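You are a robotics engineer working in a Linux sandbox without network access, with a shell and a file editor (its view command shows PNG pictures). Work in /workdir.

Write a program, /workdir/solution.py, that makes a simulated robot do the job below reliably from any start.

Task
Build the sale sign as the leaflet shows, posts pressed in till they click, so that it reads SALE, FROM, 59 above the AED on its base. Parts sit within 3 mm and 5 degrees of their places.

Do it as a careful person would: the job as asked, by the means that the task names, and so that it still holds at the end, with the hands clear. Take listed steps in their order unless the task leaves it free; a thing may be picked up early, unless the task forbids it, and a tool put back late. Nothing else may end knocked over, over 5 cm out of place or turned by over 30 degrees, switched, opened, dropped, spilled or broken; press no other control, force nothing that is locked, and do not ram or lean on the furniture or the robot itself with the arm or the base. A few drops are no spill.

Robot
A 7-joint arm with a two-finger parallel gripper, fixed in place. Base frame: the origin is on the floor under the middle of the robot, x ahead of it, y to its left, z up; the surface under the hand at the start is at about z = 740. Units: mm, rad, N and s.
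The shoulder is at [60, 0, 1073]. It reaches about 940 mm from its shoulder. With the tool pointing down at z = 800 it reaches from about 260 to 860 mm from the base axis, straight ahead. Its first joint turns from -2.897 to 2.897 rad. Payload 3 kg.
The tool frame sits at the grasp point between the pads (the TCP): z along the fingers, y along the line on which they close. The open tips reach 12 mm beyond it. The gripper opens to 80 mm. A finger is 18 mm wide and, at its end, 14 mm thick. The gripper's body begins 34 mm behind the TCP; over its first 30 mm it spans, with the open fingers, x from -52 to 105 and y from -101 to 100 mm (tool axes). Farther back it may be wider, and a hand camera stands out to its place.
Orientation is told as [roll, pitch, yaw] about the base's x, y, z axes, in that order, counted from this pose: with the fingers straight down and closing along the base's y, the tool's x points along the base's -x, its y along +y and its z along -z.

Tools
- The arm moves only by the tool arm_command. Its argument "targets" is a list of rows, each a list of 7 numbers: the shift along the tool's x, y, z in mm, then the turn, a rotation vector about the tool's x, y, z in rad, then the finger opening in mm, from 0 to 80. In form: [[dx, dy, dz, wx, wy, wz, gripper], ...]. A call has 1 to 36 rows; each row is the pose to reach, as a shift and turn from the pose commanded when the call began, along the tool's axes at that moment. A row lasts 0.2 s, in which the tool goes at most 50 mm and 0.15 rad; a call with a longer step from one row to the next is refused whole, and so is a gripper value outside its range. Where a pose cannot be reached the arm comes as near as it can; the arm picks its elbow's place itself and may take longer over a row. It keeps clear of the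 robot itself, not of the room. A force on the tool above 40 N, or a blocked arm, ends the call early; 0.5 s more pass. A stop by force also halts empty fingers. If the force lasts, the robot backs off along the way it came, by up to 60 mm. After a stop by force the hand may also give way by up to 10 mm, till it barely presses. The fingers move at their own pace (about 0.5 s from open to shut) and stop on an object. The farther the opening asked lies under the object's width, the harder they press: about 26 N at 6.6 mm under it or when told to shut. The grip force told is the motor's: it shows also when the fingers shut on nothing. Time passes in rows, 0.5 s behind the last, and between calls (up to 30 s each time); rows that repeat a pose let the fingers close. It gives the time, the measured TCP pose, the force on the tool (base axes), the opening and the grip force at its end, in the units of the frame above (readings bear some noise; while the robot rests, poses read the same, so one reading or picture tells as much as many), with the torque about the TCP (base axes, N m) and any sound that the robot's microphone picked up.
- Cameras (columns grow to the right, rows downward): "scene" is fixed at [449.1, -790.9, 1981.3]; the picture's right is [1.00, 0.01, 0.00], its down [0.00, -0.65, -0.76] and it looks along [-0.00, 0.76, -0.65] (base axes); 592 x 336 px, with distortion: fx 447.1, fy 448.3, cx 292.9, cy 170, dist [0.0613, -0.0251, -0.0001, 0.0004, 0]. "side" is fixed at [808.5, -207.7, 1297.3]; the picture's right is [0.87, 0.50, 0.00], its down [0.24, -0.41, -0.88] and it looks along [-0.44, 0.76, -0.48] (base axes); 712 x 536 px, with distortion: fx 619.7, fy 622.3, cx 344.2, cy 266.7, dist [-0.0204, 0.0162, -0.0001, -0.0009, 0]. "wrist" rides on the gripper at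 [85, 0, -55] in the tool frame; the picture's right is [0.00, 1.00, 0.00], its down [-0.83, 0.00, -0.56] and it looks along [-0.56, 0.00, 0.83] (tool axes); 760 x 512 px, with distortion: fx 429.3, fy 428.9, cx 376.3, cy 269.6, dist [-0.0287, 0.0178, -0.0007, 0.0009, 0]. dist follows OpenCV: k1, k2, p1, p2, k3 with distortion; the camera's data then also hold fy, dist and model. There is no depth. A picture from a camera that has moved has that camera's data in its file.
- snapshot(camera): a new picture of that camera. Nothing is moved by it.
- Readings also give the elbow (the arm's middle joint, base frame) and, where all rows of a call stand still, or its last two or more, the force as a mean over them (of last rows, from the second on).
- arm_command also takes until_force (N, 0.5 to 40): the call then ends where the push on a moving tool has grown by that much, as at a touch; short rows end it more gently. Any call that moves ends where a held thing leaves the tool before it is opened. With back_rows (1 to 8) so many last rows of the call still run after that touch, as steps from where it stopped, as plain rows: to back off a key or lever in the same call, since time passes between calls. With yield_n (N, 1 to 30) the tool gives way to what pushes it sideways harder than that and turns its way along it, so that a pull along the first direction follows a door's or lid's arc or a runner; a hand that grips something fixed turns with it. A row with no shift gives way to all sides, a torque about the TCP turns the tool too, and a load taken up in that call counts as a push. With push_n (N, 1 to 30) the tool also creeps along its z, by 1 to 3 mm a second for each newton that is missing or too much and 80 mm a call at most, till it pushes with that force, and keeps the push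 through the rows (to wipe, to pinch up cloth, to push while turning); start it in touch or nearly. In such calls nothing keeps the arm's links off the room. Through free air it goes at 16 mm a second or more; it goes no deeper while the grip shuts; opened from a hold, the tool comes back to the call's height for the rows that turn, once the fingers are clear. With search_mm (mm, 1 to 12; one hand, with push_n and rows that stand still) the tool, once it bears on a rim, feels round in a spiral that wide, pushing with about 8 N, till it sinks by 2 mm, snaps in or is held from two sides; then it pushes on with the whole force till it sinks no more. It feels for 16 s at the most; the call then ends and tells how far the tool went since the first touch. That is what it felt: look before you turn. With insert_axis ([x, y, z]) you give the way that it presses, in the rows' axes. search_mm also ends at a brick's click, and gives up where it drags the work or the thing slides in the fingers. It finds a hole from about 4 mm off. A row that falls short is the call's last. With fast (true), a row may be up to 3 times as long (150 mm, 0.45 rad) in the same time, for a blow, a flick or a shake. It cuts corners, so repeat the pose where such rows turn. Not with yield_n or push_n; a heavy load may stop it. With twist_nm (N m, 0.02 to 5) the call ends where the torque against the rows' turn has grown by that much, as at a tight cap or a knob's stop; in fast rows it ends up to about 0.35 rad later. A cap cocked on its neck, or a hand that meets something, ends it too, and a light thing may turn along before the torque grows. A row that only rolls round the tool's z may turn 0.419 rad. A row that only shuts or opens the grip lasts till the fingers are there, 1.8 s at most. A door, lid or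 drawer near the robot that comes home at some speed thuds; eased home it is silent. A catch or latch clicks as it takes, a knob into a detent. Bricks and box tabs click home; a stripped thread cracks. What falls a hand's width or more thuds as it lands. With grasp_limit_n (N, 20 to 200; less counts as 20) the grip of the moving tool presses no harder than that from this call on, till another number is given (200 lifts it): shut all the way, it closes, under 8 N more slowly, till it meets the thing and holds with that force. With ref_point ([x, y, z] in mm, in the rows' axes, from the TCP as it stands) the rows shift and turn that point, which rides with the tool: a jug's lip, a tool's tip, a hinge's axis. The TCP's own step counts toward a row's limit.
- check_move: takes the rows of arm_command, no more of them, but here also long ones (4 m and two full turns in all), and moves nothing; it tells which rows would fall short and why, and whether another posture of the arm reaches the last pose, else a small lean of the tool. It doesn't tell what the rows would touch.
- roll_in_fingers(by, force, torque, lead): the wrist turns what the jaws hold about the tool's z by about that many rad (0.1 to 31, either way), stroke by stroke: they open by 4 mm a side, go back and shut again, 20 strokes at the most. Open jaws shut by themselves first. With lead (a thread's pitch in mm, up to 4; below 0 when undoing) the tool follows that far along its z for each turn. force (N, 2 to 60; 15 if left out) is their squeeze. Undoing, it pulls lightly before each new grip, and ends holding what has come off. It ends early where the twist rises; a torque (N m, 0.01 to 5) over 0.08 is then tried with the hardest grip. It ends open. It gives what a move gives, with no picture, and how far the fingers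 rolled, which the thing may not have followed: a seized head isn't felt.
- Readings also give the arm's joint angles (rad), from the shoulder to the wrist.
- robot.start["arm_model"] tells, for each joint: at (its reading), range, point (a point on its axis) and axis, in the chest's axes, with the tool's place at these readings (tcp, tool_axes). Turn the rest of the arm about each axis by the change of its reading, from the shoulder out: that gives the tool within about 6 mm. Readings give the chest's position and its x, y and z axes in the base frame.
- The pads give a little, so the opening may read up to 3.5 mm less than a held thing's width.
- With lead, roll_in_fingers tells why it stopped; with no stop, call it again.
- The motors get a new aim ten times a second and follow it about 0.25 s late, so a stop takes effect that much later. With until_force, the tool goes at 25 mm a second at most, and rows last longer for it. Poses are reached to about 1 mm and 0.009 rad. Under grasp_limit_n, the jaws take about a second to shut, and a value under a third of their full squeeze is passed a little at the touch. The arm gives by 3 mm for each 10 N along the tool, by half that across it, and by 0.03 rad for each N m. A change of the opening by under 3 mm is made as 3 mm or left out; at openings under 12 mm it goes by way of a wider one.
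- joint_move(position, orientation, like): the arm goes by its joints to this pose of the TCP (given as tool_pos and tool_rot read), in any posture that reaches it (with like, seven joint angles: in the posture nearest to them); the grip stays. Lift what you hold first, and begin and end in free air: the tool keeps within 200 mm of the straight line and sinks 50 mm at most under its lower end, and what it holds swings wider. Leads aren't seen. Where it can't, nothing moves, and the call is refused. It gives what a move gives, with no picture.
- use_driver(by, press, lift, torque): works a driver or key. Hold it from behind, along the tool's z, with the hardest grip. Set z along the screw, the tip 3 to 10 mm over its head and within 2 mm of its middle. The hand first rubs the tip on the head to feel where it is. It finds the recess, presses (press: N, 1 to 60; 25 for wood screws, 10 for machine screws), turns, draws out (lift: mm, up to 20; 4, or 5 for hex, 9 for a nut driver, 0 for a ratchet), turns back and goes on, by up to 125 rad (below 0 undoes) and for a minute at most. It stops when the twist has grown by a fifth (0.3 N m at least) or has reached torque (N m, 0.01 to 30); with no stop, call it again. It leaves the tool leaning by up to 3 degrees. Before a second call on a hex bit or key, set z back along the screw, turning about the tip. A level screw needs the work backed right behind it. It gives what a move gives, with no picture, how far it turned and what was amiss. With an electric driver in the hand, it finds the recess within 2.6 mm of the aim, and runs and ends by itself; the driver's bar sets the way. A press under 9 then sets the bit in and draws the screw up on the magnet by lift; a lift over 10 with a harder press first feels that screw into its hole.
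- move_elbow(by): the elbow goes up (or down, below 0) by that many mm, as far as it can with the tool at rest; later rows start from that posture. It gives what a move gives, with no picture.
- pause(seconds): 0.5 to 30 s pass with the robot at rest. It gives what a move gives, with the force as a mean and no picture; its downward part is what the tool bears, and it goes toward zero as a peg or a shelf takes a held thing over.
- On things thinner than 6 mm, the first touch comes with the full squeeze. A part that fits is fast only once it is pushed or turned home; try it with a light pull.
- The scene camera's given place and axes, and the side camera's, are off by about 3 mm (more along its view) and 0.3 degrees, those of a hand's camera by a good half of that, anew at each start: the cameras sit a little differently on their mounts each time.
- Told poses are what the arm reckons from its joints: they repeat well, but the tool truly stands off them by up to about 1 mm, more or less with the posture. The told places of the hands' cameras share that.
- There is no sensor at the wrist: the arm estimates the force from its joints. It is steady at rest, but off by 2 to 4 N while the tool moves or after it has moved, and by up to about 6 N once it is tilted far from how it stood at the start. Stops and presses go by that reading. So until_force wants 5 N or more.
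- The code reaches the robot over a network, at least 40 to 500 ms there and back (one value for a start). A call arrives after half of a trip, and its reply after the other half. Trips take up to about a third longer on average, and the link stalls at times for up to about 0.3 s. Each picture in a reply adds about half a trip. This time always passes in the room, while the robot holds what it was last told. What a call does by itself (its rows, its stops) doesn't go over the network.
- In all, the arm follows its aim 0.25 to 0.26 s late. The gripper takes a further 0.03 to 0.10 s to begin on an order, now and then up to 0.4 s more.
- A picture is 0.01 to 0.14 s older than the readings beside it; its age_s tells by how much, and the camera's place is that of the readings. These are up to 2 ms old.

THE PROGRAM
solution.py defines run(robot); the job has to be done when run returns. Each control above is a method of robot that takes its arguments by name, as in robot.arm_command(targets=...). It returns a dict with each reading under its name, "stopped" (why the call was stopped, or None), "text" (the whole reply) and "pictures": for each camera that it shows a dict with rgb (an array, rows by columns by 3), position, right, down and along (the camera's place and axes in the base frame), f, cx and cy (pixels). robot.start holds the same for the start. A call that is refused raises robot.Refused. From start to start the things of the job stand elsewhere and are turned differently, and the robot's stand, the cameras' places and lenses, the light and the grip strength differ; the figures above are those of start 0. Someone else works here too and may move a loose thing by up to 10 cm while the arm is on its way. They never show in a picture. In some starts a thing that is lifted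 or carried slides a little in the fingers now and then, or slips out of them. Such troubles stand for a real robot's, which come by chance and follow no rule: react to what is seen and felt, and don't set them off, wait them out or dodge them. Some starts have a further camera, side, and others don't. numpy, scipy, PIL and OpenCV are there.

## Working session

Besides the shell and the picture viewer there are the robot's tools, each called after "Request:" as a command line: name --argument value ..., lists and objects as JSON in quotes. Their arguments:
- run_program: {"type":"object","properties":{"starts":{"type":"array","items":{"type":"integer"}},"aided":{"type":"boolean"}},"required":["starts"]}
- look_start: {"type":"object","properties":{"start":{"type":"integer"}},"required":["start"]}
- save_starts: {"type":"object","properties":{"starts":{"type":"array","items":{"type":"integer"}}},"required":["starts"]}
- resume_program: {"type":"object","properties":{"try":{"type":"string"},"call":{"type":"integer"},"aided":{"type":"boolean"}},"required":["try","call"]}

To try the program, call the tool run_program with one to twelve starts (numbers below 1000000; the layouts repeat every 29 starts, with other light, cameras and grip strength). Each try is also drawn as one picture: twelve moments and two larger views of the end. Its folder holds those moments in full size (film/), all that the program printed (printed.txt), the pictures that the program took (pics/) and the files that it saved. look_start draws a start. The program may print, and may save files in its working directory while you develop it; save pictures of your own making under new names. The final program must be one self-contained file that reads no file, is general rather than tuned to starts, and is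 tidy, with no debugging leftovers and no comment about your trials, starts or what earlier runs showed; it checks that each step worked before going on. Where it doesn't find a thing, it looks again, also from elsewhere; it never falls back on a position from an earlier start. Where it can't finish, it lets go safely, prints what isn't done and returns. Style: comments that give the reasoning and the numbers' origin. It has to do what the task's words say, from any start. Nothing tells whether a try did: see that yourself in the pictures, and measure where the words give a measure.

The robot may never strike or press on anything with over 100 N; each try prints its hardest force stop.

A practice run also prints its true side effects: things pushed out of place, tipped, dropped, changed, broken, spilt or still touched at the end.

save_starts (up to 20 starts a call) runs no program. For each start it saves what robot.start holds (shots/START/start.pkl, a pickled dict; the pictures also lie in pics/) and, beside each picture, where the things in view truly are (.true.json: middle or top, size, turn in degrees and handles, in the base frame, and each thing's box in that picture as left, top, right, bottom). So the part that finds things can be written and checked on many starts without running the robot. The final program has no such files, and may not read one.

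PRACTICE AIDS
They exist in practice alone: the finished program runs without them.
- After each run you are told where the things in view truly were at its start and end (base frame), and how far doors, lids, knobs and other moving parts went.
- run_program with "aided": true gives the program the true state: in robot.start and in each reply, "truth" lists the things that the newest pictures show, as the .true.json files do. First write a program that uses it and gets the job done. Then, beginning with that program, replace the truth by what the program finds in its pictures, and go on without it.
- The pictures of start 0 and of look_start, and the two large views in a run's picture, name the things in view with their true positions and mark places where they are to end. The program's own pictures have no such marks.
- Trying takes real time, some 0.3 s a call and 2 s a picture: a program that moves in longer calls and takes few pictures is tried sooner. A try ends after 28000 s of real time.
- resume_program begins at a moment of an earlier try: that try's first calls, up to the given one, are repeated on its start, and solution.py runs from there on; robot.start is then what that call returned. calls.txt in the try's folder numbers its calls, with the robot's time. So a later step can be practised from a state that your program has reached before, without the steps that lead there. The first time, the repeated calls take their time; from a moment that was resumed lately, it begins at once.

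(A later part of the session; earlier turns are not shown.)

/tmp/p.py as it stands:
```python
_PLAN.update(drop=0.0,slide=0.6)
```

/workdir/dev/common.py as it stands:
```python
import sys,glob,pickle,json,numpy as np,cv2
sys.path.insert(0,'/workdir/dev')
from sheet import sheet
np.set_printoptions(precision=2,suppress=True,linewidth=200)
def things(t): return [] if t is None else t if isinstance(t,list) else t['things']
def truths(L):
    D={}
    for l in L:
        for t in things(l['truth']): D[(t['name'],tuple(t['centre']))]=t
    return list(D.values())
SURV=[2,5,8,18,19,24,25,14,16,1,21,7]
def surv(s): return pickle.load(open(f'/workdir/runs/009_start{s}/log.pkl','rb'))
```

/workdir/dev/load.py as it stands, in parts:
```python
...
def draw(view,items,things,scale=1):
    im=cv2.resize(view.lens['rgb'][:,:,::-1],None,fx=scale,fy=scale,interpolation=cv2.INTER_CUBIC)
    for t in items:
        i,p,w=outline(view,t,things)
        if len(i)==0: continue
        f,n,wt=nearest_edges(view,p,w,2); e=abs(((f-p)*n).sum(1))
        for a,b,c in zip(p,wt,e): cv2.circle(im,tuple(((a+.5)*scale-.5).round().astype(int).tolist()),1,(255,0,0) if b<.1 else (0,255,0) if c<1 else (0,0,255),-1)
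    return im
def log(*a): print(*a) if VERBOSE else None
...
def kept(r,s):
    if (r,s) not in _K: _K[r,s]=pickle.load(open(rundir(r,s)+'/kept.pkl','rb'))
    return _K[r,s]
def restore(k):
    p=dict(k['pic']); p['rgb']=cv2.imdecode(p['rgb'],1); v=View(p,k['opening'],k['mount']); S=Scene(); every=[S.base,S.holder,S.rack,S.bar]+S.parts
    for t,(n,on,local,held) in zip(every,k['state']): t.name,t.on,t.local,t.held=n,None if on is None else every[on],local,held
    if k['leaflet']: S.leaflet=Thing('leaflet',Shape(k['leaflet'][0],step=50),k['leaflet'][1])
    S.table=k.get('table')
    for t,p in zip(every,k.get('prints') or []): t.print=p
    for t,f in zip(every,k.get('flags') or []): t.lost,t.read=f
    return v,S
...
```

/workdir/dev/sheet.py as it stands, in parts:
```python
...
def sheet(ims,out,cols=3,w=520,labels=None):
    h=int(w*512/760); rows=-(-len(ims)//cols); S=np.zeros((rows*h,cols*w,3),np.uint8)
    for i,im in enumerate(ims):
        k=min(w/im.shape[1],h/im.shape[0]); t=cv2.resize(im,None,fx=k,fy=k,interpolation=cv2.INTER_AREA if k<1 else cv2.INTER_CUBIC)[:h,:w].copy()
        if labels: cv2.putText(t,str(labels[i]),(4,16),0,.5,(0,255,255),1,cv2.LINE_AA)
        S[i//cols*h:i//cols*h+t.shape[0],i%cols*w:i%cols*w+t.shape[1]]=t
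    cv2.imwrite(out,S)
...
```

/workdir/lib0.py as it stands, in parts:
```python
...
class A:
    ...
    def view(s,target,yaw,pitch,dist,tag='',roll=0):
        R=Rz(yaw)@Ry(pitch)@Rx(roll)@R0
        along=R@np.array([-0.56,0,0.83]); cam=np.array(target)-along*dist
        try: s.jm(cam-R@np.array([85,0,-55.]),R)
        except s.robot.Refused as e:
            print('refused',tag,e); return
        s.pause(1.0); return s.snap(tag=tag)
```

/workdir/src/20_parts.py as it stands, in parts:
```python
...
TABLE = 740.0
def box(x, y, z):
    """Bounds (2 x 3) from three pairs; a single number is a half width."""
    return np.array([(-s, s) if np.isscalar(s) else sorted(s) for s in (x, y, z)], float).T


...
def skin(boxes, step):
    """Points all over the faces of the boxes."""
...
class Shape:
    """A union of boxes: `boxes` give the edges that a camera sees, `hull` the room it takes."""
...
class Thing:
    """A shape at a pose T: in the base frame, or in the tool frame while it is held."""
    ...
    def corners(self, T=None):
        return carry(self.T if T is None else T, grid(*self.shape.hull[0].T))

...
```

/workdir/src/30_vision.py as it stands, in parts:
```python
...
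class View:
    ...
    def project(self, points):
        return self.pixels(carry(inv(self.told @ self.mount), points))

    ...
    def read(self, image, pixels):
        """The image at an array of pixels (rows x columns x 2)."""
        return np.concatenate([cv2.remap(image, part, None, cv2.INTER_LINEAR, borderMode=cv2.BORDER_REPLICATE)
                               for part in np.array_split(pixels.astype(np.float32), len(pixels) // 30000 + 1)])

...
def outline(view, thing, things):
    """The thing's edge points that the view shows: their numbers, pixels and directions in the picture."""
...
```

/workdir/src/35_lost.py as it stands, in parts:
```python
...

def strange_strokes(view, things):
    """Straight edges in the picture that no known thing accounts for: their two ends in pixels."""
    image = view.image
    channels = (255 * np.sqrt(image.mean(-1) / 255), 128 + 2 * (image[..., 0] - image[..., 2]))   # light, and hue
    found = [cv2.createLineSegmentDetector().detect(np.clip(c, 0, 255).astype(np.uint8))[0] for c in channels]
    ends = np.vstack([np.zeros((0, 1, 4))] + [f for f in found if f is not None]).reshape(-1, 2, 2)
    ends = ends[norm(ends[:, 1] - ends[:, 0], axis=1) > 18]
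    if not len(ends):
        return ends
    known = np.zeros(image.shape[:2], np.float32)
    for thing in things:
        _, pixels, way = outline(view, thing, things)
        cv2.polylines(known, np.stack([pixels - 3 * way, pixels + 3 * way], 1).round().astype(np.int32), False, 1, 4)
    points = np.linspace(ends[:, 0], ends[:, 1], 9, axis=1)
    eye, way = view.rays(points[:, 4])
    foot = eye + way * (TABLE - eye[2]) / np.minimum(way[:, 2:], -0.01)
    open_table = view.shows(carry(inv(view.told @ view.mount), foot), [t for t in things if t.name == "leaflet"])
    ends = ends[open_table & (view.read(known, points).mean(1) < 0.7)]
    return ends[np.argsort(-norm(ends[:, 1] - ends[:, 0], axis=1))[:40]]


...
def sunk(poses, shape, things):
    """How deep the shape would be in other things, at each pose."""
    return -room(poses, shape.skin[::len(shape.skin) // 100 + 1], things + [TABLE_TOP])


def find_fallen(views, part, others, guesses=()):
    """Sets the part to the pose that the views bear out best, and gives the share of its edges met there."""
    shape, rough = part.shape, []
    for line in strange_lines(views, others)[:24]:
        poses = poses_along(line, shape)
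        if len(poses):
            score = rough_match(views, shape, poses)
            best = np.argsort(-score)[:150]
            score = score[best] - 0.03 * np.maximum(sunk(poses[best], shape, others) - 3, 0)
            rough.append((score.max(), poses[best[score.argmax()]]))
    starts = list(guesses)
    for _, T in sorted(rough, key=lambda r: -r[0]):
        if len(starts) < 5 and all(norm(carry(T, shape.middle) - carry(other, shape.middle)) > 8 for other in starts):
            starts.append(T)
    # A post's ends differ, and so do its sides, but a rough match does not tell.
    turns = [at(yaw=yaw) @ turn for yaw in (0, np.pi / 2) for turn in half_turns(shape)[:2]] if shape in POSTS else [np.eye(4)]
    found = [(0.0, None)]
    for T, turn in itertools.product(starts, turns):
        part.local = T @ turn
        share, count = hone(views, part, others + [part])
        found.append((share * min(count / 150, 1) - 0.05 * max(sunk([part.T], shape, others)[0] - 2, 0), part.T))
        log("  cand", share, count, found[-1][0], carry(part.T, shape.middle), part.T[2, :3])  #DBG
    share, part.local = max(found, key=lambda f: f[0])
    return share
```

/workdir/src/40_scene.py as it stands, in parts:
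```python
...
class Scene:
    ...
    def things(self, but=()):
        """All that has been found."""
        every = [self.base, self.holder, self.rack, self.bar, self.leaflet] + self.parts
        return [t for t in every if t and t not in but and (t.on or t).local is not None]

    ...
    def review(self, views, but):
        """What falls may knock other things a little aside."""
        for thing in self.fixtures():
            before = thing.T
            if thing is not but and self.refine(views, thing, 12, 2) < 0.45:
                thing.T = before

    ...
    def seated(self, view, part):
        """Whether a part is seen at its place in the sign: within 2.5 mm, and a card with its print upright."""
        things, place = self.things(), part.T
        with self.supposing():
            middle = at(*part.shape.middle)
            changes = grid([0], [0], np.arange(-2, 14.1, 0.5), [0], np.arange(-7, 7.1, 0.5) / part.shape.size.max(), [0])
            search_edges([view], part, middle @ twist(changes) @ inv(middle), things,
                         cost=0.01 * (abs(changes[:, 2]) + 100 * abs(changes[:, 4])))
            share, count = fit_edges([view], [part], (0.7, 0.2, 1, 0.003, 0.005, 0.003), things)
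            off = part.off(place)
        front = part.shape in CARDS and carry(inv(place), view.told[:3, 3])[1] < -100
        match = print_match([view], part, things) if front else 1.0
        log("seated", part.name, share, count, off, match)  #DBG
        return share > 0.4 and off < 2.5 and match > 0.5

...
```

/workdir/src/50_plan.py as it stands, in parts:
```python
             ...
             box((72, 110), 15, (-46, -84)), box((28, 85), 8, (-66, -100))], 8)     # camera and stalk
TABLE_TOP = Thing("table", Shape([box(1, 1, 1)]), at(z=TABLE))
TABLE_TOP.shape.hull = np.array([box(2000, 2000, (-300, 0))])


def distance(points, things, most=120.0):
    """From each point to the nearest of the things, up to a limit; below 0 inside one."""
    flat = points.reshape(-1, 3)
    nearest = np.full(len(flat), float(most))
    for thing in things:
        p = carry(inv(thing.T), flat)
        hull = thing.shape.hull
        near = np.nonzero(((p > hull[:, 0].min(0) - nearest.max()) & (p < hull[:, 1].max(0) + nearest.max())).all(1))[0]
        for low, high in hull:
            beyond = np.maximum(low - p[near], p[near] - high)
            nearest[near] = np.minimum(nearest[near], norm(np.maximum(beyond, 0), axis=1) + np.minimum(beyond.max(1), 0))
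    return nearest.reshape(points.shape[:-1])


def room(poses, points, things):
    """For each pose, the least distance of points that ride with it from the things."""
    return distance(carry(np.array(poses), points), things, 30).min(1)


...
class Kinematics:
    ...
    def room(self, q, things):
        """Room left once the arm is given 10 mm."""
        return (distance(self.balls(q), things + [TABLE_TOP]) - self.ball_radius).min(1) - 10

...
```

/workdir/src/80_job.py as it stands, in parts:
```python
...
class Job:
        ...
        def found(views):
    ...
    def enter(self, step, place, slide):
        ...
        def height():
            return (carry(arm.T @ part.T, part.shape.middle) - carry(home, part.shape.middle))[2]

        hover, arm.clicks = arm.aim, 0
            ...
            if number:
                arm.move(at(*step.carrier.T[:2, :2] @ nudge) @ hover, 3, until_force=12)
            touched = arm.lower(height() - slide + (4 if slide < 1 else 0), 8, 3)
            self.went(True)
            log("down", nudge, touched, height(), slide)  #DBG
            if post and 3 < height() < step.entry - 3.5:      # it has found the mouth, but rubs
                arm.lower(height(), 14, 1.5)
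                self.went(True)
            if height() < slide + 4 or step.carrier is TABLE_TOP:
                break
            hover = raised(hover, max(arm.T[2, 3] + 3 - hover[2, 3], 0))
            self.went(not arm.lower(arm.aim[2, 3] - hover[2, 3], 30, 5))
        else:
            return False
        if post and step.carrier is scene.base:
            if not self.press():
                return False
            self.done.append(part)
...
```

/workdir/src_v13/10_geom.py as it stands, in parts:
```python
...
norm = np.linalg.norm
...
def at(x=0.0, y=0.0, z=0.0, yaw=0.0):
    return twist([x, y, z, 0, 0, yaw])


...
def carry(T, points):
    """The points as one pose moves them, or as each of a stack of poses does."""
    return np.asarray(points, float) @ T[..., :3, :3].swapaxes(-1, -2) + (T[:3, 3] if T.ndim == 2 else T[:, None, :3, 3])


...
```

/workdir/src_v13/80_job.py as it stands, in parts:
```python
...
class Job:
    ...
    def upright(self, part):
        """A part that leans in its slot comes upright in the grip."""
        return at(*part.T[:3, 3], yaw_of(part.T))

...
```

View /workdir/v/sheet.png

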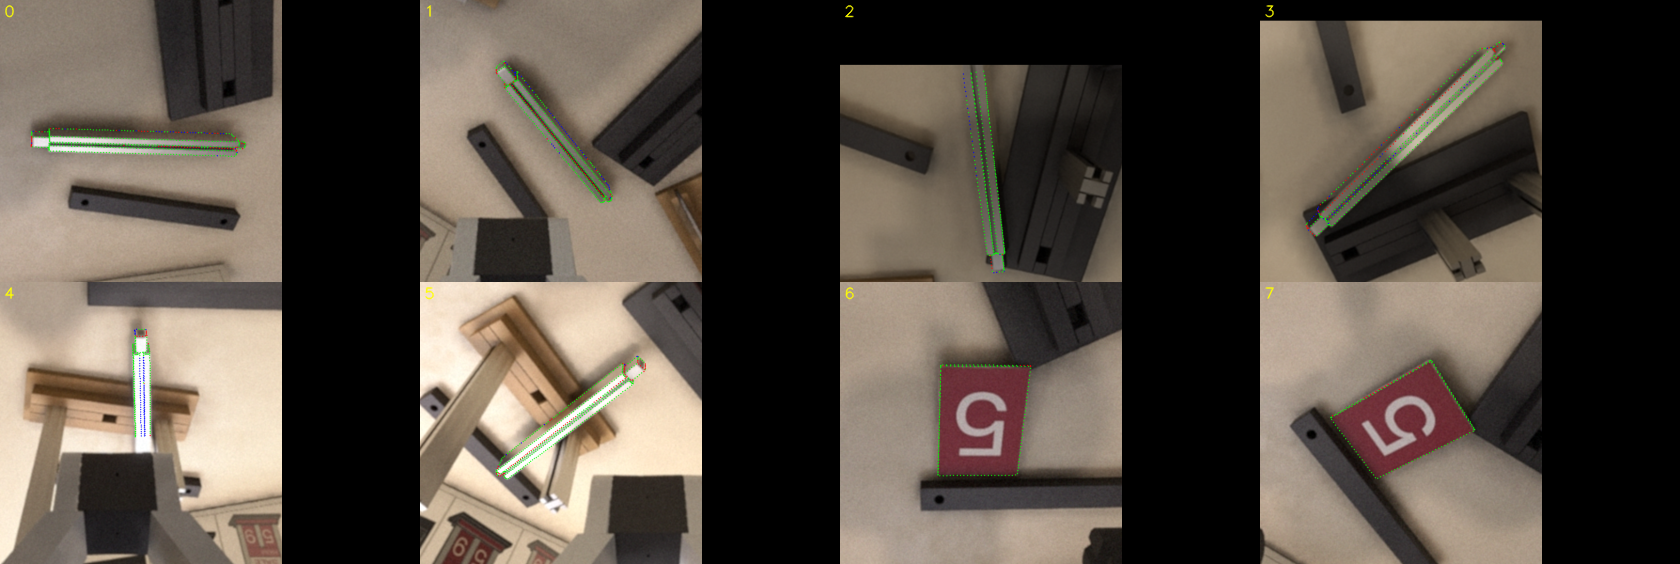

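```bash
cd /workdir/dev; cat > pair.py <<'EOF'
from load import *
ims=[];lab=[]
for a in sys.argv[3:]:
    r,s,i=map(int,a.split(':')); v,S=restore(kept(r,s)[i]); ims.append(draw(v,S.things(but=[S.leaflet]),S.things(),2 if int(sys.argv[2])>760 else 1)); lab.append(a)
sheet(ims,'/workdir/v/sheet.png',int(sys.argv[1]),int(sys.argv[2]),lab)
EOF
python pair.py 2 760 19:1:67 19:1:68 19:8:64 19:8:76
```

```text
(no output)
```

View /workdir/v/sheet.png

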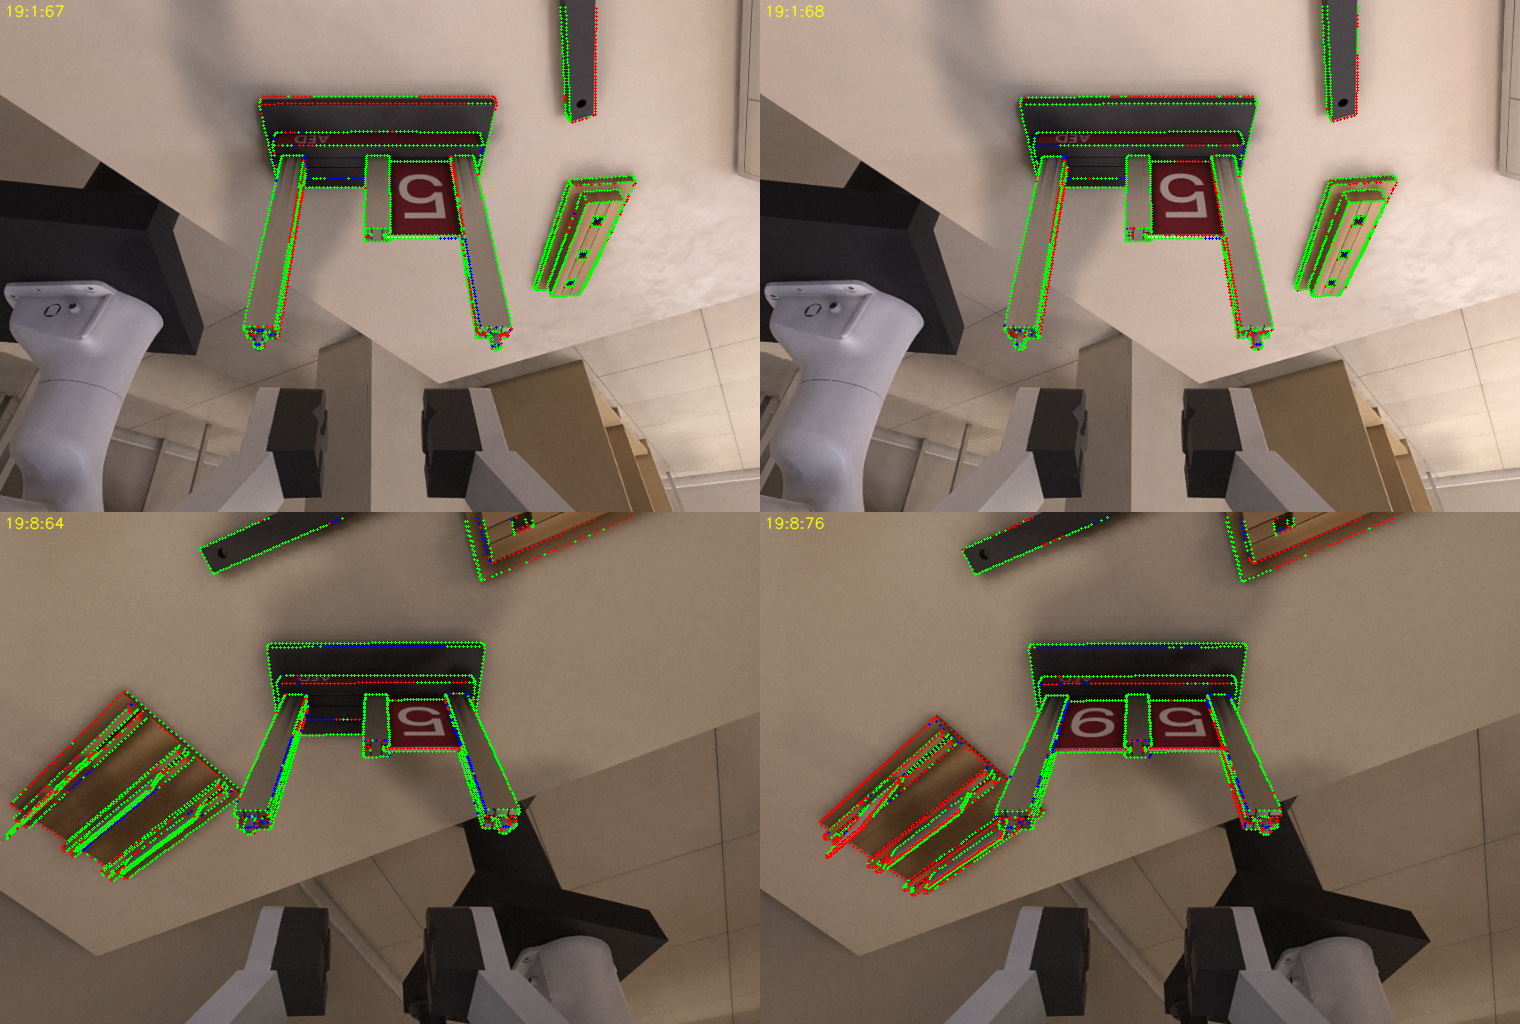

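```bash
cd /workdir; grep -n -B4 -A3 TROUBLE runs/019_start1/log.txt runs/019_start8/log.txt | cut -c1-220; cat runs/019_start1/printed.txt; tail -5 runs/019_start1/calls.txt | cut -c1-250; grep -n -i refus runs/019_start*/calls.txt | cut -c1-400; cat dev/t_lost.py
```

```text
runs/019_start1/log.txt-161-  404 #52 grasp off [1.14 0.66 -0.91 -0.67 2.25 -0.68] 69.00
runs/019_start1/log.txt-162-  406 #53 held (0.95 0.95) [0.19 -0.44 -1.04]
runs/019_start1/log.txt-163-  406 #53 load 0.95 [0.20 0.19 -0.44 1.06 -0.05 -2.73] 0.62
runs/019_start1/log.txt-164-  406 #53 way 3 (1113 1357 945) [2.39 1.02 -0.88 2.16 -2.74 1.10 0.59]
runs/019_start1/log.txt:165:  425 #53 TROUBLE a move was refused (it found no way there; nothing moved)
runs/019_start1/log.txt-166-  425 #53 way 2 (953 870) [2.39 1.02 -0.88 2.16 -2.74 1.10 0.59]
runs/019_start1/log.txt-167-  429 #54 held (0.94 1.00) [0.43 -0.39 2.44]
runs/019_start1/log.txt-168-  429 #54 load 0.94 [0.41 0.25 -0.38 4.08 1.86 -1.96] 0.70
The first long post has shifted in the fingers, so it is set down and taken anew.
The short post has shifted in the fingers, so it is set down and taken anew.
The second long post has shifted in the fingers, so it is set down and taken anew.
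The 5 has shifted in the fingers, so it is set down and taken anew.
Trying again: a move was refused (it found no way there; nothing moved).
Cannot go on: the 5 cannot be brought within reach.
Not in place: 5, 9, FROM, SALE, top bar.
301 560.2 s pause
302 560.4 s snapshot
303 569.6 s snapshot
304 570.7 s arm_command
305 576.5 s arm_command
import load
from load import *
load.VERBOSE=True
CASES=[(13,14,(14,15,16),0),(13,10,(-4,-3,-2),2),(13,13,(-4,-3,-2),0),(16,14,(12,13),'5')]
ims=[]
for r,s,idx,p in CASES:
    K=kept(r,s); views=[restore(K[i])[0] for i in idx]; S=restore(K[idx[-1]])[1]
    part=S.posts[p] if not isinstance(p,str) else next(c for c in S.numbers if c.name==p)
    part.on=None; part.local=None; part.held=False
    for th in (S.base,S.holder,S.rack,S.bar): S.refine(views,th,8,2)
    t=time.time(); sh=find_fallen(views,part,S.things()); print(r,s,sh,carry(part.T,(part.shape.low+part.shape.high)/2),time.time()-t,[(t['centre'],t['tilt']) for t in K[idx[0]]['truth'] if t['tilt']>20])
    for v in views[:2]:
        c=v.project(carry(part.T,part.shape.middle)[None])[0].astype(int)*2; im=np.pad(draw(v,[part],S.things(),2),((300,300),(300,300),(0,0)))
        ims.append(im[c[1]:c[1]+600,c[0]:c[0]+600])
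sheet(ims,'/workdir/v/sheet.png',4,420,list(range(len(ims))))
```

```bash
cd /workdir; python - <<'EOF'
import re
def sub(f,a,b,n=1):
    s=open(f).read(); assert s.count(a)>=1,(f,a); open(f,'w').write(s.replace(a,b) if n==0 else s.replace(a,b,n))
# known edges
sub('src/35_lost.py','''def strange_strokes(view, things):
''','''def known_edges(view, things):
    """A mask of the pixels that lie on the edges of these things."""
    mask = np.zeros(view.image.shape[:2], np.float32)
    for thing in things:
        _, pixels, way = outline(view, thing, things)
        cv2.polylines(mask, np.stack([pixels - 3 * way, pixels + 3 * way], 1).round().astype(np.int32), False, 1, 4)
    return mask


def strange_strokes(view, things):
''')
sub('src/35_lost.py','''    known = np.zeros(image.shape[:2], np.float32)
    for thing in things:
        _, pixels, way = outline(view, thing, things)
        cv2.polylines(known, np.stack([pixels - 3 * way, pixels + 3 * way], 1).round().astype(np.int32), False, 1, 4)
''','')
sub('src/35_lost.py','(view.read(known, points).mean(1) < 0.7)','(view.read(known_edges(view, things), points).mean(1) < 0.7)')
sub('src/35_lost.py','''    return -room(poses, shape.skin[::len(shape.skin) // 100 + 1], things + [TABLE_TOP])
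''','''    return -distance(carry(np.array(poses), shape.skin[::len(shape.skin) // 100 + 1]), things + [TABLE_TOP], 30, exact=True).min(1)
''')
sub('src/35_lost.py','''    found = [(0.0, None)]
''','''    found, known = [(0.0, None)], [known_edges(view, others) for view in views]
''')
sub('src/35_lost.py','''        found.append((share * min(count / 150, 1) - 0.05 * max(sunk([part.T], shape, others)[0] - 2, 0), part.T))
        log("  cand", share, count,''','''        # Among many edges, some will fit anything: those that other things account for count for less.
        pixels = [outline(view, part, others + [part])[1] for view in views]
        shared = sum(view.read(mask, p[None]).sum() for view, mask, p in zip(views, known, pixels) if len(p)) / max(count, 1)
        found.append((share * min(count / 150, 1) * (1 - 0.6 * shared) - 0.05 * max(sunk([part.T], shape, others)[0] - 2, 0), part.T))
        log("  cand", share, count, shared, sunk([part.T], shape, others)[0],''')
sub('src/50_plan.py','''TABLE_TOP = Thing("table", Shape([box(1, 1, 1)]), at(z=TABLE))
TABLE_TOP.shape.hull = np.array([box(2000, 2000, (-300, 0))])


def distance(points, things, most=120.0):
    """From each point to the nearest of the things, up to a limit; below 0 inside one."""''','''TABLE_TOP = Thing("table", Shape([box(1, 1, 1)]), at(z=TABLE))
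TABLE_TOP.shape.hull = TABLE_TOP.shape.boxes = np.array([box(2000, 2000, (-300, 0))])


def distance(points, things, most=120.0, exact=False):
    """From each point to the nearest of the things, up to a limit; below 0 inside one. Unless exact, slots count as filled."""''')
sub('src/50_plan.py','hull = thing.shape.hull\n','hull = thing.shape.boxes if exact else thing.shape.hull\n')
EOF
cat > dev/t_lost.py <<'EOF'
import load
from load import *
load.VERBOSE=len(sys.argv)>1 and sys.argv[1]=='v'
CASES=eval(open('cases.txt').read())
if len(sys.argv)>2: CASES=[CASES[i] for i in eval(sys.argv[2])]
ims=[]
for r,s,idx,p in CASES:
    K=kept(r,s); views=[restore(K[i])[0] for i in idx]; S=restore(K[idx[-1]])[1]
    part=S.posts[p] if not isinstance(p,str) else next(c for c in S.parts+[S.bar] if c.name==p)
    part.on=None; part.local=None; part.held=False
    S.review(views,part)
    t=time.time(); sh=find_fallen(views,part,S.things()); 
    nm={'5':'five','9':'nine','FROM':'red word','SALE':'white word','top bar':'top bar',0:'long post',1:'short post',2:'long post'}[p]
    if part.local is None: print(r,s,idx,'none'); continue
    c=carry(part.T,(part.shape.low+part.shape.high)/2); tr=[x for i in idx for x in K[i]['truth'] or [] if nm in x['name']]
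    print(r,s,idx,p,'score %.2f'%sh,'err',min([norm(c-x['centre']) for x in tr] or [np.nan]).round(1),'t %.1f'%(time.time()-t))
    for v in views[:2]:
        c=np.clip(v.project(carry(part.T,part.shape.middle)[None])[0].astype(int),0,v.size)*2; im=np.pad(draw(v,[part],S.things(),2),((300,300),(300,300),(0,0)))
        ims.append(im[c[1]:c[1]+600,c[0]:c[0]+600])
sheet(ims,'/workdir/v/sheet.png',6,280,list(range(len(ims))))
EOF
cat > dev/cases.txt <<'EOF'
[(13,14,(14,15,16),0),(13,10,(-4,-3,-2),2),(13,13,(-4,-3,-2),0),(16,14,(12,13),'5'),
(19,1,(44,45,46),'5'),(19,1,(47,48,49),'5'),(19,1,(56,57,58),'5'),(19,1,(59,60,61),'5'),(19,1,(69,70,71),'5'),(19,1,(72,73,74),'5'),
(19,8,(52,53,54),'5'),(19,8,(55,56,57),'5'),(19,8,(78,79,80),'9'),(19,8,(81,82,83),'9')]
EOF
cd dev; python t_lost.py v "range(4,14)" | cut -c1-170 | sed 's/\(\.[0-9][0-9]\)[0-9]*/\1/g'
```

```text
  cand 0.96 506 0.0 1.62 0.96 [565.87 285.81 740.5 ] [0.   1.   0.01]
19 1 (44, 45, 46) 5 score 0.96 err 2.2 t 2.1
  cand 0.77 503 0.0 1.11 0.77 [566.29 286.   741.06] [ 0.   -1.    0.01]
  cand 0.34 425 0.40 19.17 -0.59 [658.23 303.73 755.  ] [ 0.86  0.51 -0.08]
19 1 (47, 48, 49) 5 score 0.77 err 1.6 t 2.5
  cand 0.95 459 0.46 0.34 0.68 [175.69 653.37 797.68] [-0.    0.04 -1.  ]
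  cand 0.51 478 0.71 1.69 0.29 [210.99 644.11 807.96] [-0.51 -0.1  -0.85]
  cand 0.44 398 0.71 1.35 0.25 [286.82 685.31 818.78] [-0.95 -0.27  0.14]
  cand 0.57 517 0.58 0.09 0.37 [193.52 649.34 817.41] [-0.98 -0.08 -0.15]
  cand 0.54 543 0.61 -0.67 0.34 [196.89 646.84 817.88] [-0.97 -0.1  -0.24]
19 1 (56, 57, 58) 5 score 0.68 err 0.8 t 2.7
  cand 0.92 480 0.37 0.27 0.71 [175.85 653.54 797.89] [-0.    0.04  1.  ]
  cand 0.84 477 0.37 0.38 0.65 [175.8  653.62 797.81] [-0.01  0.04  1.  ]
  cand 0.51 476 0.47 0.01 0.36 [174.96 652.09 807.79] [-0.   -0.09 -1.  ]
  cand 0.41 511 0.39 -10.13 0.31 [284.44 728.65 825.16] [ 0.9  -0.43  0.  ]
  cand 0.52 507 0.43 1.04 0.39 [190.3  650.09 802.53] [-1.    0.02  0.02]
19 1 (59, 60, 61) 5 score 0.71 err 0.5 t 3.4
  cand 0.80 359 0.43 0.80 0.59 [462.59 390.25 823.86] [-0.02  0.   -1.  ]
  cand 0.57 298 0.49 2.75 0.36 [474.42 388.97 838.82] [-0.99 -0.09 -0.1 ]
  cand 0.62 401 0.73 1.16 0.34 [368.69 619.82 787.13] [-0.12 -0.66  0.74]
  cand 0.53 220 0.62 5.03 0.18 [464.83 393.6  804.31] [ 0.09 -0.06  0.99]
  cand 0.55 287 0.82 5.17 0.12 [666.49 309.45 792.4 ] [-0.77 -0.64  0.02]
19 1 (69, 70, 71) 5 score 0.60 err 12.7 t 4.1
  cand 0.57 432 0.68 0.14 0.33 [322.49 653.23 782.2 ] [0.42 0.91 0.  ]
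  cand 0.34 309 0.57 3.69 0.14 [360.39 737.92 766.76] [-0.8  -0.6  -0.03]
  cand 0.43 367 0.65 3.82 0.17 [321.87 618.59 785.41] [ 0.98 -0.15 -0.13]
  cand 0.39 309 0.60 3.91 0.15 [365.23 737.62 766.18] [-0.8  -0.6   0.03]
  cand 0.97 109 0.97 1.11 0.29 [309.23 754.15 797.62] [ 0.    0.01 -1.  ]
19 1 (72, 73, 74) 5 score 0.34 err 304.5 t 3.5
  cand 0.92 540 0.00 0.98 0.91 [279.41 521.62 789.07] [-0.  0. -1.]
  cand 0.98 102 0.84 2.03 0.32 [231.81 797.23 796.14] [ 0.01 -0.01  1.  ]
  cand 0.44 268 0.62 0.56 0.27 [230.92 795.8  795.25] [ 1.    0.01 -0.  ]
  cand 0.53 193 1.00 1.01 0.21 [217.86 701.34 835.83] [ 0.07 -0.48  0.88]
  cand 0.38 207 0.50 23.44 -0.80 [240.18 671.91 756.66] [-0.35  0.77  0.54]
19 8 (52, 53, 54) 5 score 0.92 err 1.8 t 3.5
  cand 0.88 540 0.01 0.01 0.88 [279.14 521.61 790.02] [ 0.  0. -1.]
  cand 0.62 228 0.60 3.99 0.30 [244.29 674.17 751.34] [-0.2  -0.98 -0.06]
  cand 0.41 295 0.49 4.99 0.14 [243.33 687.46 785.51] [0.4  0.58 0.72]
  cand 0.39 271 0.62 32.79 -1.29 [309.35 742.05 756.06] [-0.37 -0.61 -0.7 ]
  cand 0.39 513 0.13 -30.0 0.36 [278.72 572.75 830.39] [-0.02 -1.   -0.03]
19 8 (55, 56, 57) 5 score 0.88 err 1.3 t 3.8
  cand 0.76 296 0.71 1.17 0.43 [425.91 512.69 823.15] [ 0.01 -0.   -1.  ]
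  cand 0.74 298 0.65 2.73 0.41 [419.42 520.81 836.01] [-0.99 -0.13  0.11]
  cand 0.43 194 0.31 2.13 0.34 [463.14 474.22 808.01] [-0.22 -0.41 -0.88]
  cand 0.54 116 0.70 2.99 0.19 [446.61 443.84 828.21] [ 0.99 -0.11  0.04]
  cand 0.35 471 0.03 0.13 0.34 [580.84 722.26 779.21] [0.81 0.55 0.2 ]
19 8 (78, 79, 80) 9 score 0.44 err 9.2 t 4.1
  cand 0.56 431 0.03 18.68 -0.27 [586.84 736.86 750.94] [ 0.75 -0.66 -0.05]
  cand 0.45 435 0.02 22.98 -0.60 [592.7  738.89 744.41] [ 0.75 -0.66 -0.  ]
  cand 0.40 423 0.59 2.98 0.21 [445.91 495.31 846.37] [-0.94 -0.35 -0.02]
  cand 0.49 406 0.30 2.00 0.40 [447.76 507.81 822.87] [-0.18  0.35 -0.92]
  cand 0.70 219 0.51 2.76 0.44 [424.47 517.43 823.53] [ 0.07  0.   -1.  ]
19 8 (81, 82, 83) 9 score 0.45 err 4.4 t 3.2
```

```bash
cd /workdir; cat > dev/ed.py <<'EOF'
def sub(f,a,b,n=1):
    f='/workdir/src/'+f if not f.startswith('/') else f
    s=open(f).read(); assert s.count(a)>=1,(f,a); assert n==0 or s.count(a)==1,('many',f,a); open(f,'w').write(s.replace(a,b))
EOF
cd dev; python - <<'EOF'
from ed import sub
sub('35_lost.py','''        found.append((share * min(count / 150, 1) * (1 - 0.6 * shared) - 0.05 * max(sunk([part.T], shape, others)[0] - 2, 0), part.T))
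''','''        depth = sunk([part.T], shape, others)[0]        # it has to rest on something, neither in it nor above it
        found.append((share * min(count / 150, 1) * (1 - 0.6 * shared) - 0.05 * max(depth - 2, -8 - depth, 0), part.T))
''')
sub('35_lost.py','shared, sunk([part.T], shape, others)[0],','shared, depth,')
sub('40_scene.py','''within 2.5 mm, and a card with its print upright."""''','''a card with its print upright.

        A slanted view tells heights to about 3 mm, but a part that is caught on its way down is off by much more.
        """''')
sub('40_scene.py','return share > 0.4 and off < 2.5 and match > 0.5','return share > 0.35 and off < 5.5 and match > 0.55')
sub('80_job.py','''            return (carry(arm.T @ part.T, part.shape.middle) - carry(home, part.shape.middle))[2]
''','''            return part.corners(arm.T @ part.T)[:, 2].min() - part.corners(home)[:, 2].min()
''')
sub('80_job.py','''            if height() < slide + 4 or step.carrier is TABLE_TOP:
''','''            if height() < slide + (4 if step.carrier is scene.base else 0.6 * step.entry) or step.carrier is TABLE_TOP:
''')
EOF
python t_lost.py | cut -c1-170; cd ..; echo "_PLAN.update(drop=0.0,slide=0.0)" > /tmp/p.py; ./build.sh /tmp/p.py
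```

```text
13 14 (14, 15, 16) 0 score 0.72 err 0.8 t 8.0
13 10 (-4, -3, -2) 2 score 0.59 err 3.1 t 8.4
13 13 (-4, -3, -2) 0 score 0.53 err 2.6 t 8.5
16 14 (12, 13) 5 score 0.86 err 1.5 t 2.0
19 1 (44, 45, 46) 5 score 0.96 err 2.2 t 2.0
19 1 (47, 48, 49) 5 score 0.77 err 1.6 t 2.4
19 1 (56, 57, 58) 5 score 0.68 err 0.8 t 3.1
19 1 (59, 60, 61) 5 score 0.71 err 0.5 t 3.3
19 1 (69, 70, 71) 5 score 0.60 err 12.7 t 4.0
19 1 (72, 73, 74) 5 score 0.34 err 304.5 t 3.7
19 8 (52, 53, 54) 5 score 0.92 err 1.8 t 3.9
19 8 (55, 56, 57) 5 score 0.88 err 1.3 t 3.7
19 8 (78, 79, 80) 9 score 0.44 err 9.2 t 4.5
19 8 (81, 82, 83) 9 score 0.45 err 4.4 t 3.4
2105 solution.py
```

Request:
run_program --starts '[0,1,2,3,4,5]' --aided true

```text
start 0: the program ran to its end; ended at 412 s after 226 calls; force stops 0; side effects: none; picture: runs/020_start0/film.png
truly, at the start (base frame, mm): sign base middle [337.0, 422.0, 757.0], turned 48.0 degrees; number nine card middle [284.0, 840.0, 798.0], turned -28.0 degrees; number five card middle [433.0, 759.0, 798.0], turned -28.0 degrees; red word strip middle [308.0, 684.0, 768.0], turned -28.0 degrees; white word strip middle [337.0, 737.0, 773.0], turned -28.0 degrees; black top bar middle [407.0, 265.0, 748.0], turned -11.0 degrees; long post middle [638.0, 362.0, 862.0], turned -20.0 degrees; short post middle [581.0, 383.0, 809.0], turned -20.0 degrees; long post middle [694.0, 342.0, 862.0], turned -20.0 degrees
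truly, at the end (base frame, mm): sign base middle [338.0, 422.0, 757.0], turned 48.0 degrees; number nine card middle [365.0, 452.0, 824.0], turned 48.0 degrees; number five card middle [310.0, 391.0, 824.0], turned 48.0 degrees; red word strip middle [337.0, 422.0, 894.0], turned 48.0 degrees; white word strip middle [338.0, 423.0, 939.0], turned 48.0 degrees; black top bar middle [337.0, 423.0, 974.0], turned -132.0 degrees; long post middle [392.0, 483.0, 868.0], turned 48.0 degrees; short post middle [338.0, 422.0, 814.0], turned 48.0 degrees; long post middle [283.0, 361.0, 868.0], turned 48.0 degrees; post holder middle [638.0, 362.0, 754.0], turned -20.0 degrees
The sign is built.

start 1: the program ran to its end; ended at 403 s after 218 calls; force stops 0; side effects: none; picture: runs/020_start1/film.png
truly, at the start (base frame, mm): sign base middle [434.0, 387.0, 757.0], turned -172.0 degrees; number nine card middle [227.0, 774.0, 798.0], turned -13.0 degrees; number five card middle [393.0, 736.0, 798.0], turned -13.0 degrees; red word strip middle [292.0, 631.0, 768.0], turned -13.0 degrees; white word strip middle [305.0, 689.0, 773.0], turned -13.0 degrees; black top bar middle [572.0, 537.0, 748.0], turned 119.0 degrees; long post middle [713.0, 281.0, 862.0], turned -76.0 degrees; short post middle [699.0, 339.0, 809.0], turned -76.0 degrees; long post middle [727.0, 223.0, 862.0], turned -76.0 degrees; card rack middle [296.0, 694.0, 751.0], turned -13.0 degrees; number three card middle [310.0, 755.0, 798.0], turned -13.0 degrees
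truly, at the end (base frame, mm): sign base middle [434.0, 387.0, 757.0], turned -172.0 degrees; number nine card middle [393.0, 381.0, 824.0], turned -171.0 degrees; number five card middle [475.0, 393.0, 824.0], turned -171.0 degrees; red word strip middle [435.0, 387.0, 894.0], turned -171.0 degrees; white word strip middle [434.0, 387.0, 939.0], turned -172.0 degrees; black top bar middle [434.0, 387.0, 974.0], turned 9.0 degrees; long post middle [515.0, 399.0, 868.0], turned 8.0 degrees; short post middle [434.0, 387.0, 814.0], turned 8.0 degrees; long post middle [354.0, 375.0, 868.0], turned -171.0 degrees; number three card middle [310.0, 753.0, 798.0], turned -13.0 degrees; card rack middle [296.0, 692.0, 751.0], turned -13.0 degrees
The sign is built.

start 2: the program ran to its end; ended at 451 s after 255 calls; force stops 0; side effects: none; picture: runs/020_start2/film.png
truly, at the start (base frame, mm): sign base middle [386.0, 454.0, 757.0], turned -79.0 degrees; number nine card middle [237.0, 832.0, 798.0], turned -38.0 degrees; number five card middle [370.0, 727.0, 798.0], turned -38.0 degrees; red word strip middle [234.0, 675.0, 768.0], turned -38.0 degrees; white word strip middle [271.0, 722.0, 773.0], turned -38.0 degrees; black top bar middle [701.0, 601.0, 748.0], turned 147.0 degrees; long post middle [676.0, 370.0, 862.0], turned -74.0 degrees; short post middle [660.0, 428.0, 809.0], turned -74.0 degrees; long post middle [693.0, 312.0, 862.0], turned -74.0 degrees
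truly, at the end (base frame, mm): sign base middle [386.0, 454.0, 757.0], turned -79.0 degrees; number nine card middle [394.0, 413.0, 824.0], turned -79.0 degrees; number five card middle [378.0, 494.0, 824.0], turned -79.0 degrees; red word strip middle [386.0, 454.0, 894.0], turned -79.0 degrees; white word strip middle [386.0, 454.0, 939.0], turned -79.0 degrees; black top bar middle [387.0, 454.0, 974.0], turned -79.0 degrees; long post middle [402.0, 374.0, 868.0], turned -79.0 degrees; short post middle [386.0, 454.0, 814.0], turned -79.0 degrees; long post middle [370.0, 534.0, 868.0], turned 101.0 degrees
The sign is built.

start 3: the program ran to its end; ended at 423 s after 255 calls; force stops 0; side effects: none; picture: runs/020_start3/film.png
truly, at the start (base frame, mm): sign base middle [508.0, 559.0, 757.0], turned 42.0 degrees; number nine card middle [281.0, 832.0, 798.0], turned -40.0 degrees; number five card middle [411.0, 723.0, 798.0], turned -40.0 degrees; red word strip middle [274.0, 675.0, 768.0], turned -40.0 degrees; white word strip middle [312.0, 721.0, 773.0], turned -40.0 degrees; black top bar middle [527.0, 333.0, 748.0], turned -30.0 degrees; long post middle [693.0, 424.0, 862.0], turned -52.0 degrees; short post middle [656.0, 471.0, 809.0], turned -52.0 degrees; long post middle [730.0, 377.0, 862.0], turned -52.0 degrees
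truly, at the end (base frame, mm): sign base middle [496.0, 548.0, 757.0], turned 42.0 degrees; number nine card middle [526.0, 575.0, 824.0], turned 42.0 degrees; number five card middle [465.0, 521.0, 824.0], turned 42.0 degrees; red word strip middle [496.0, 548.0, 894.0], turned 42.0 degrees; white word strip middle [495.0, 548.0, 939.0], turned 42.0 degrees; black top bar middle [496.0, 548.0, 974.0], turned 42.0 degrees; long post middle [435.0, 493.0, 868.0], turned 42.0 degrees; short post middle [496.0, 548.0, 814.0], turned -138.0 degrees; long post middle [556.0, 602.0, 868.0], turned -138.0 degrees; post holder middle [693.0, 424.0, 754.0], turned -52.0 degrees; sale sign leaflet middle [657.0, 745.0, 873.0], turned -47.0 degrees
The short post has shifted in the fingers, so it is set down and taken anew.
The SALE has shifted in the fingers, so it is set down and taken anew.
The sign is built.

start 4: the program ran to its end; ended at 421 s after 211 calls; force stops 0; side effects: none; picture: runs/020_start4/film.png
truly, at the start (base frame, mm): sign base middle [507.0, 499.0, 757.0], turned 148.0 degrees; number nine card middle [128.0, 687.0, 798.0], turned -17.0 degrees; number five card middle [290.0, 636.0, 798.0], turned -17.0 degrees; red word strip middle [181.0, 539.0, 768.0], turned -17.0 degrees; white word strip middle [199.0, 597.0, 773.0], turned -17.0 degrees; black top bar middle [581.0, 177.0, 748.0], turned -72.0 degrees; long post middle [730.0, 374.0, 862.0], turned -38.0 degrees; short post middle [683.0, 411.0, 809.0], turned -38.0 degrees; long post middle [777.0, 336.0, 862.0], turned -38.0 degrees; number three card middle [209.0, 662.0, 798.0], turned -17.0 degrees; card rack middle [191.0, 602.0, 751.0], turned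 -17.0 degrees
truly, at the end (base frame, mm): sign base middle [507.0, 499.0, 757.0], turned 148.0 degrees; number nine card middle [473.0, 520.0, 824.0], turned 148.0 degrees; number five card middle [541.0, 478.0, 824.0], turned 148.0 degrees; red word strip middle [507.0, 499.0, 894.0], turned 148.0 degrees; white word strip middle [506.0, 500.0, 939.0], turned 148.0 degrees; black top bar middle [507.0, 499.0, 974.0], turned 148.0 degrees; long post middle [576.0, 456.0, 868.0], turned -32.0 degrees; short post middle [507.0, 499.0, 814.0], turned -32.0 degrees; long post middle [438.0, 542.0, 868.0], turned 148.0 degrees; sale sign leaflet middle [780.0, 607.0, 873.0], turned -50.0 degrees
The sign is built.

start 5: the program ran to its end; ended at 410 s after 220 calls; force stops 0; side effects: none; picture: runs/020_start5/film.png
truly, at the start (base frame, mm): sign base middle [389.0, 493.0, 757.0], turned -129.0 degrees; number nine card middle [187.0, 745.0, 798.0], turned -54.0 degrees; number five card middle [286.0, 607.0, 798.0], turned -54.0 degrees; red word strip middle [141.0, 595.0, 768.0], turned -54.0 degrees; white word strip middle [190.0, 630.0, 773.0], turned -54.0 degrees; black top bar middle [576.0, 605.0, 748.0], turned 91.0 degrees; long post middle [529.0, 333.0, 862.0], turned -72.0 degrees; short post middle [510.0, 390.0, 809.0], turned -72.0 degrees; long post middle [548.0, 276.0, 862.0], turned -72.0 degrees; number three card middle [237.0, 676.0, 798.0], turned -54.0 degrees; post holder middle [529.0, 333.0, 754.0], turned -72.0 degrees; card rack middle [186.0, 640.0, 751.0], turned -54.0 degrees
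truly, at the end (base frame, mm): sign base middle [389.0, 493.0, 757.0], turned -129.0 degrees; number nine card middle [364.0, 462.0, 824.0], turned -129.0 degrees; number five card middle [415.0, 525.0, 824.0], turned -129.0 degrees; red word strip middle [390.0, 494.0, 894.0], turned -129.0 degrees; white word strip middle [390.0, 493.0, 939.0], turned -129.0 degrees; black top bar middle [390.0, 493.0, 974.0], turned 50.0 degrees; long post middle [338.0, 430.0, 868.0], turned -129.0 degrees; short post middle [389.0, 493.0, 814.0], turned -129.0 degrees; long post middle [441.0, 556.0, 868.0], turned 50.0 degrees; number three card middle [238.0, 677.0, 798.0], turned -54.0 degrees; card rack middle [187.0, 640.0, 751.0], turned -54.0 degrees
The sign is built.
```

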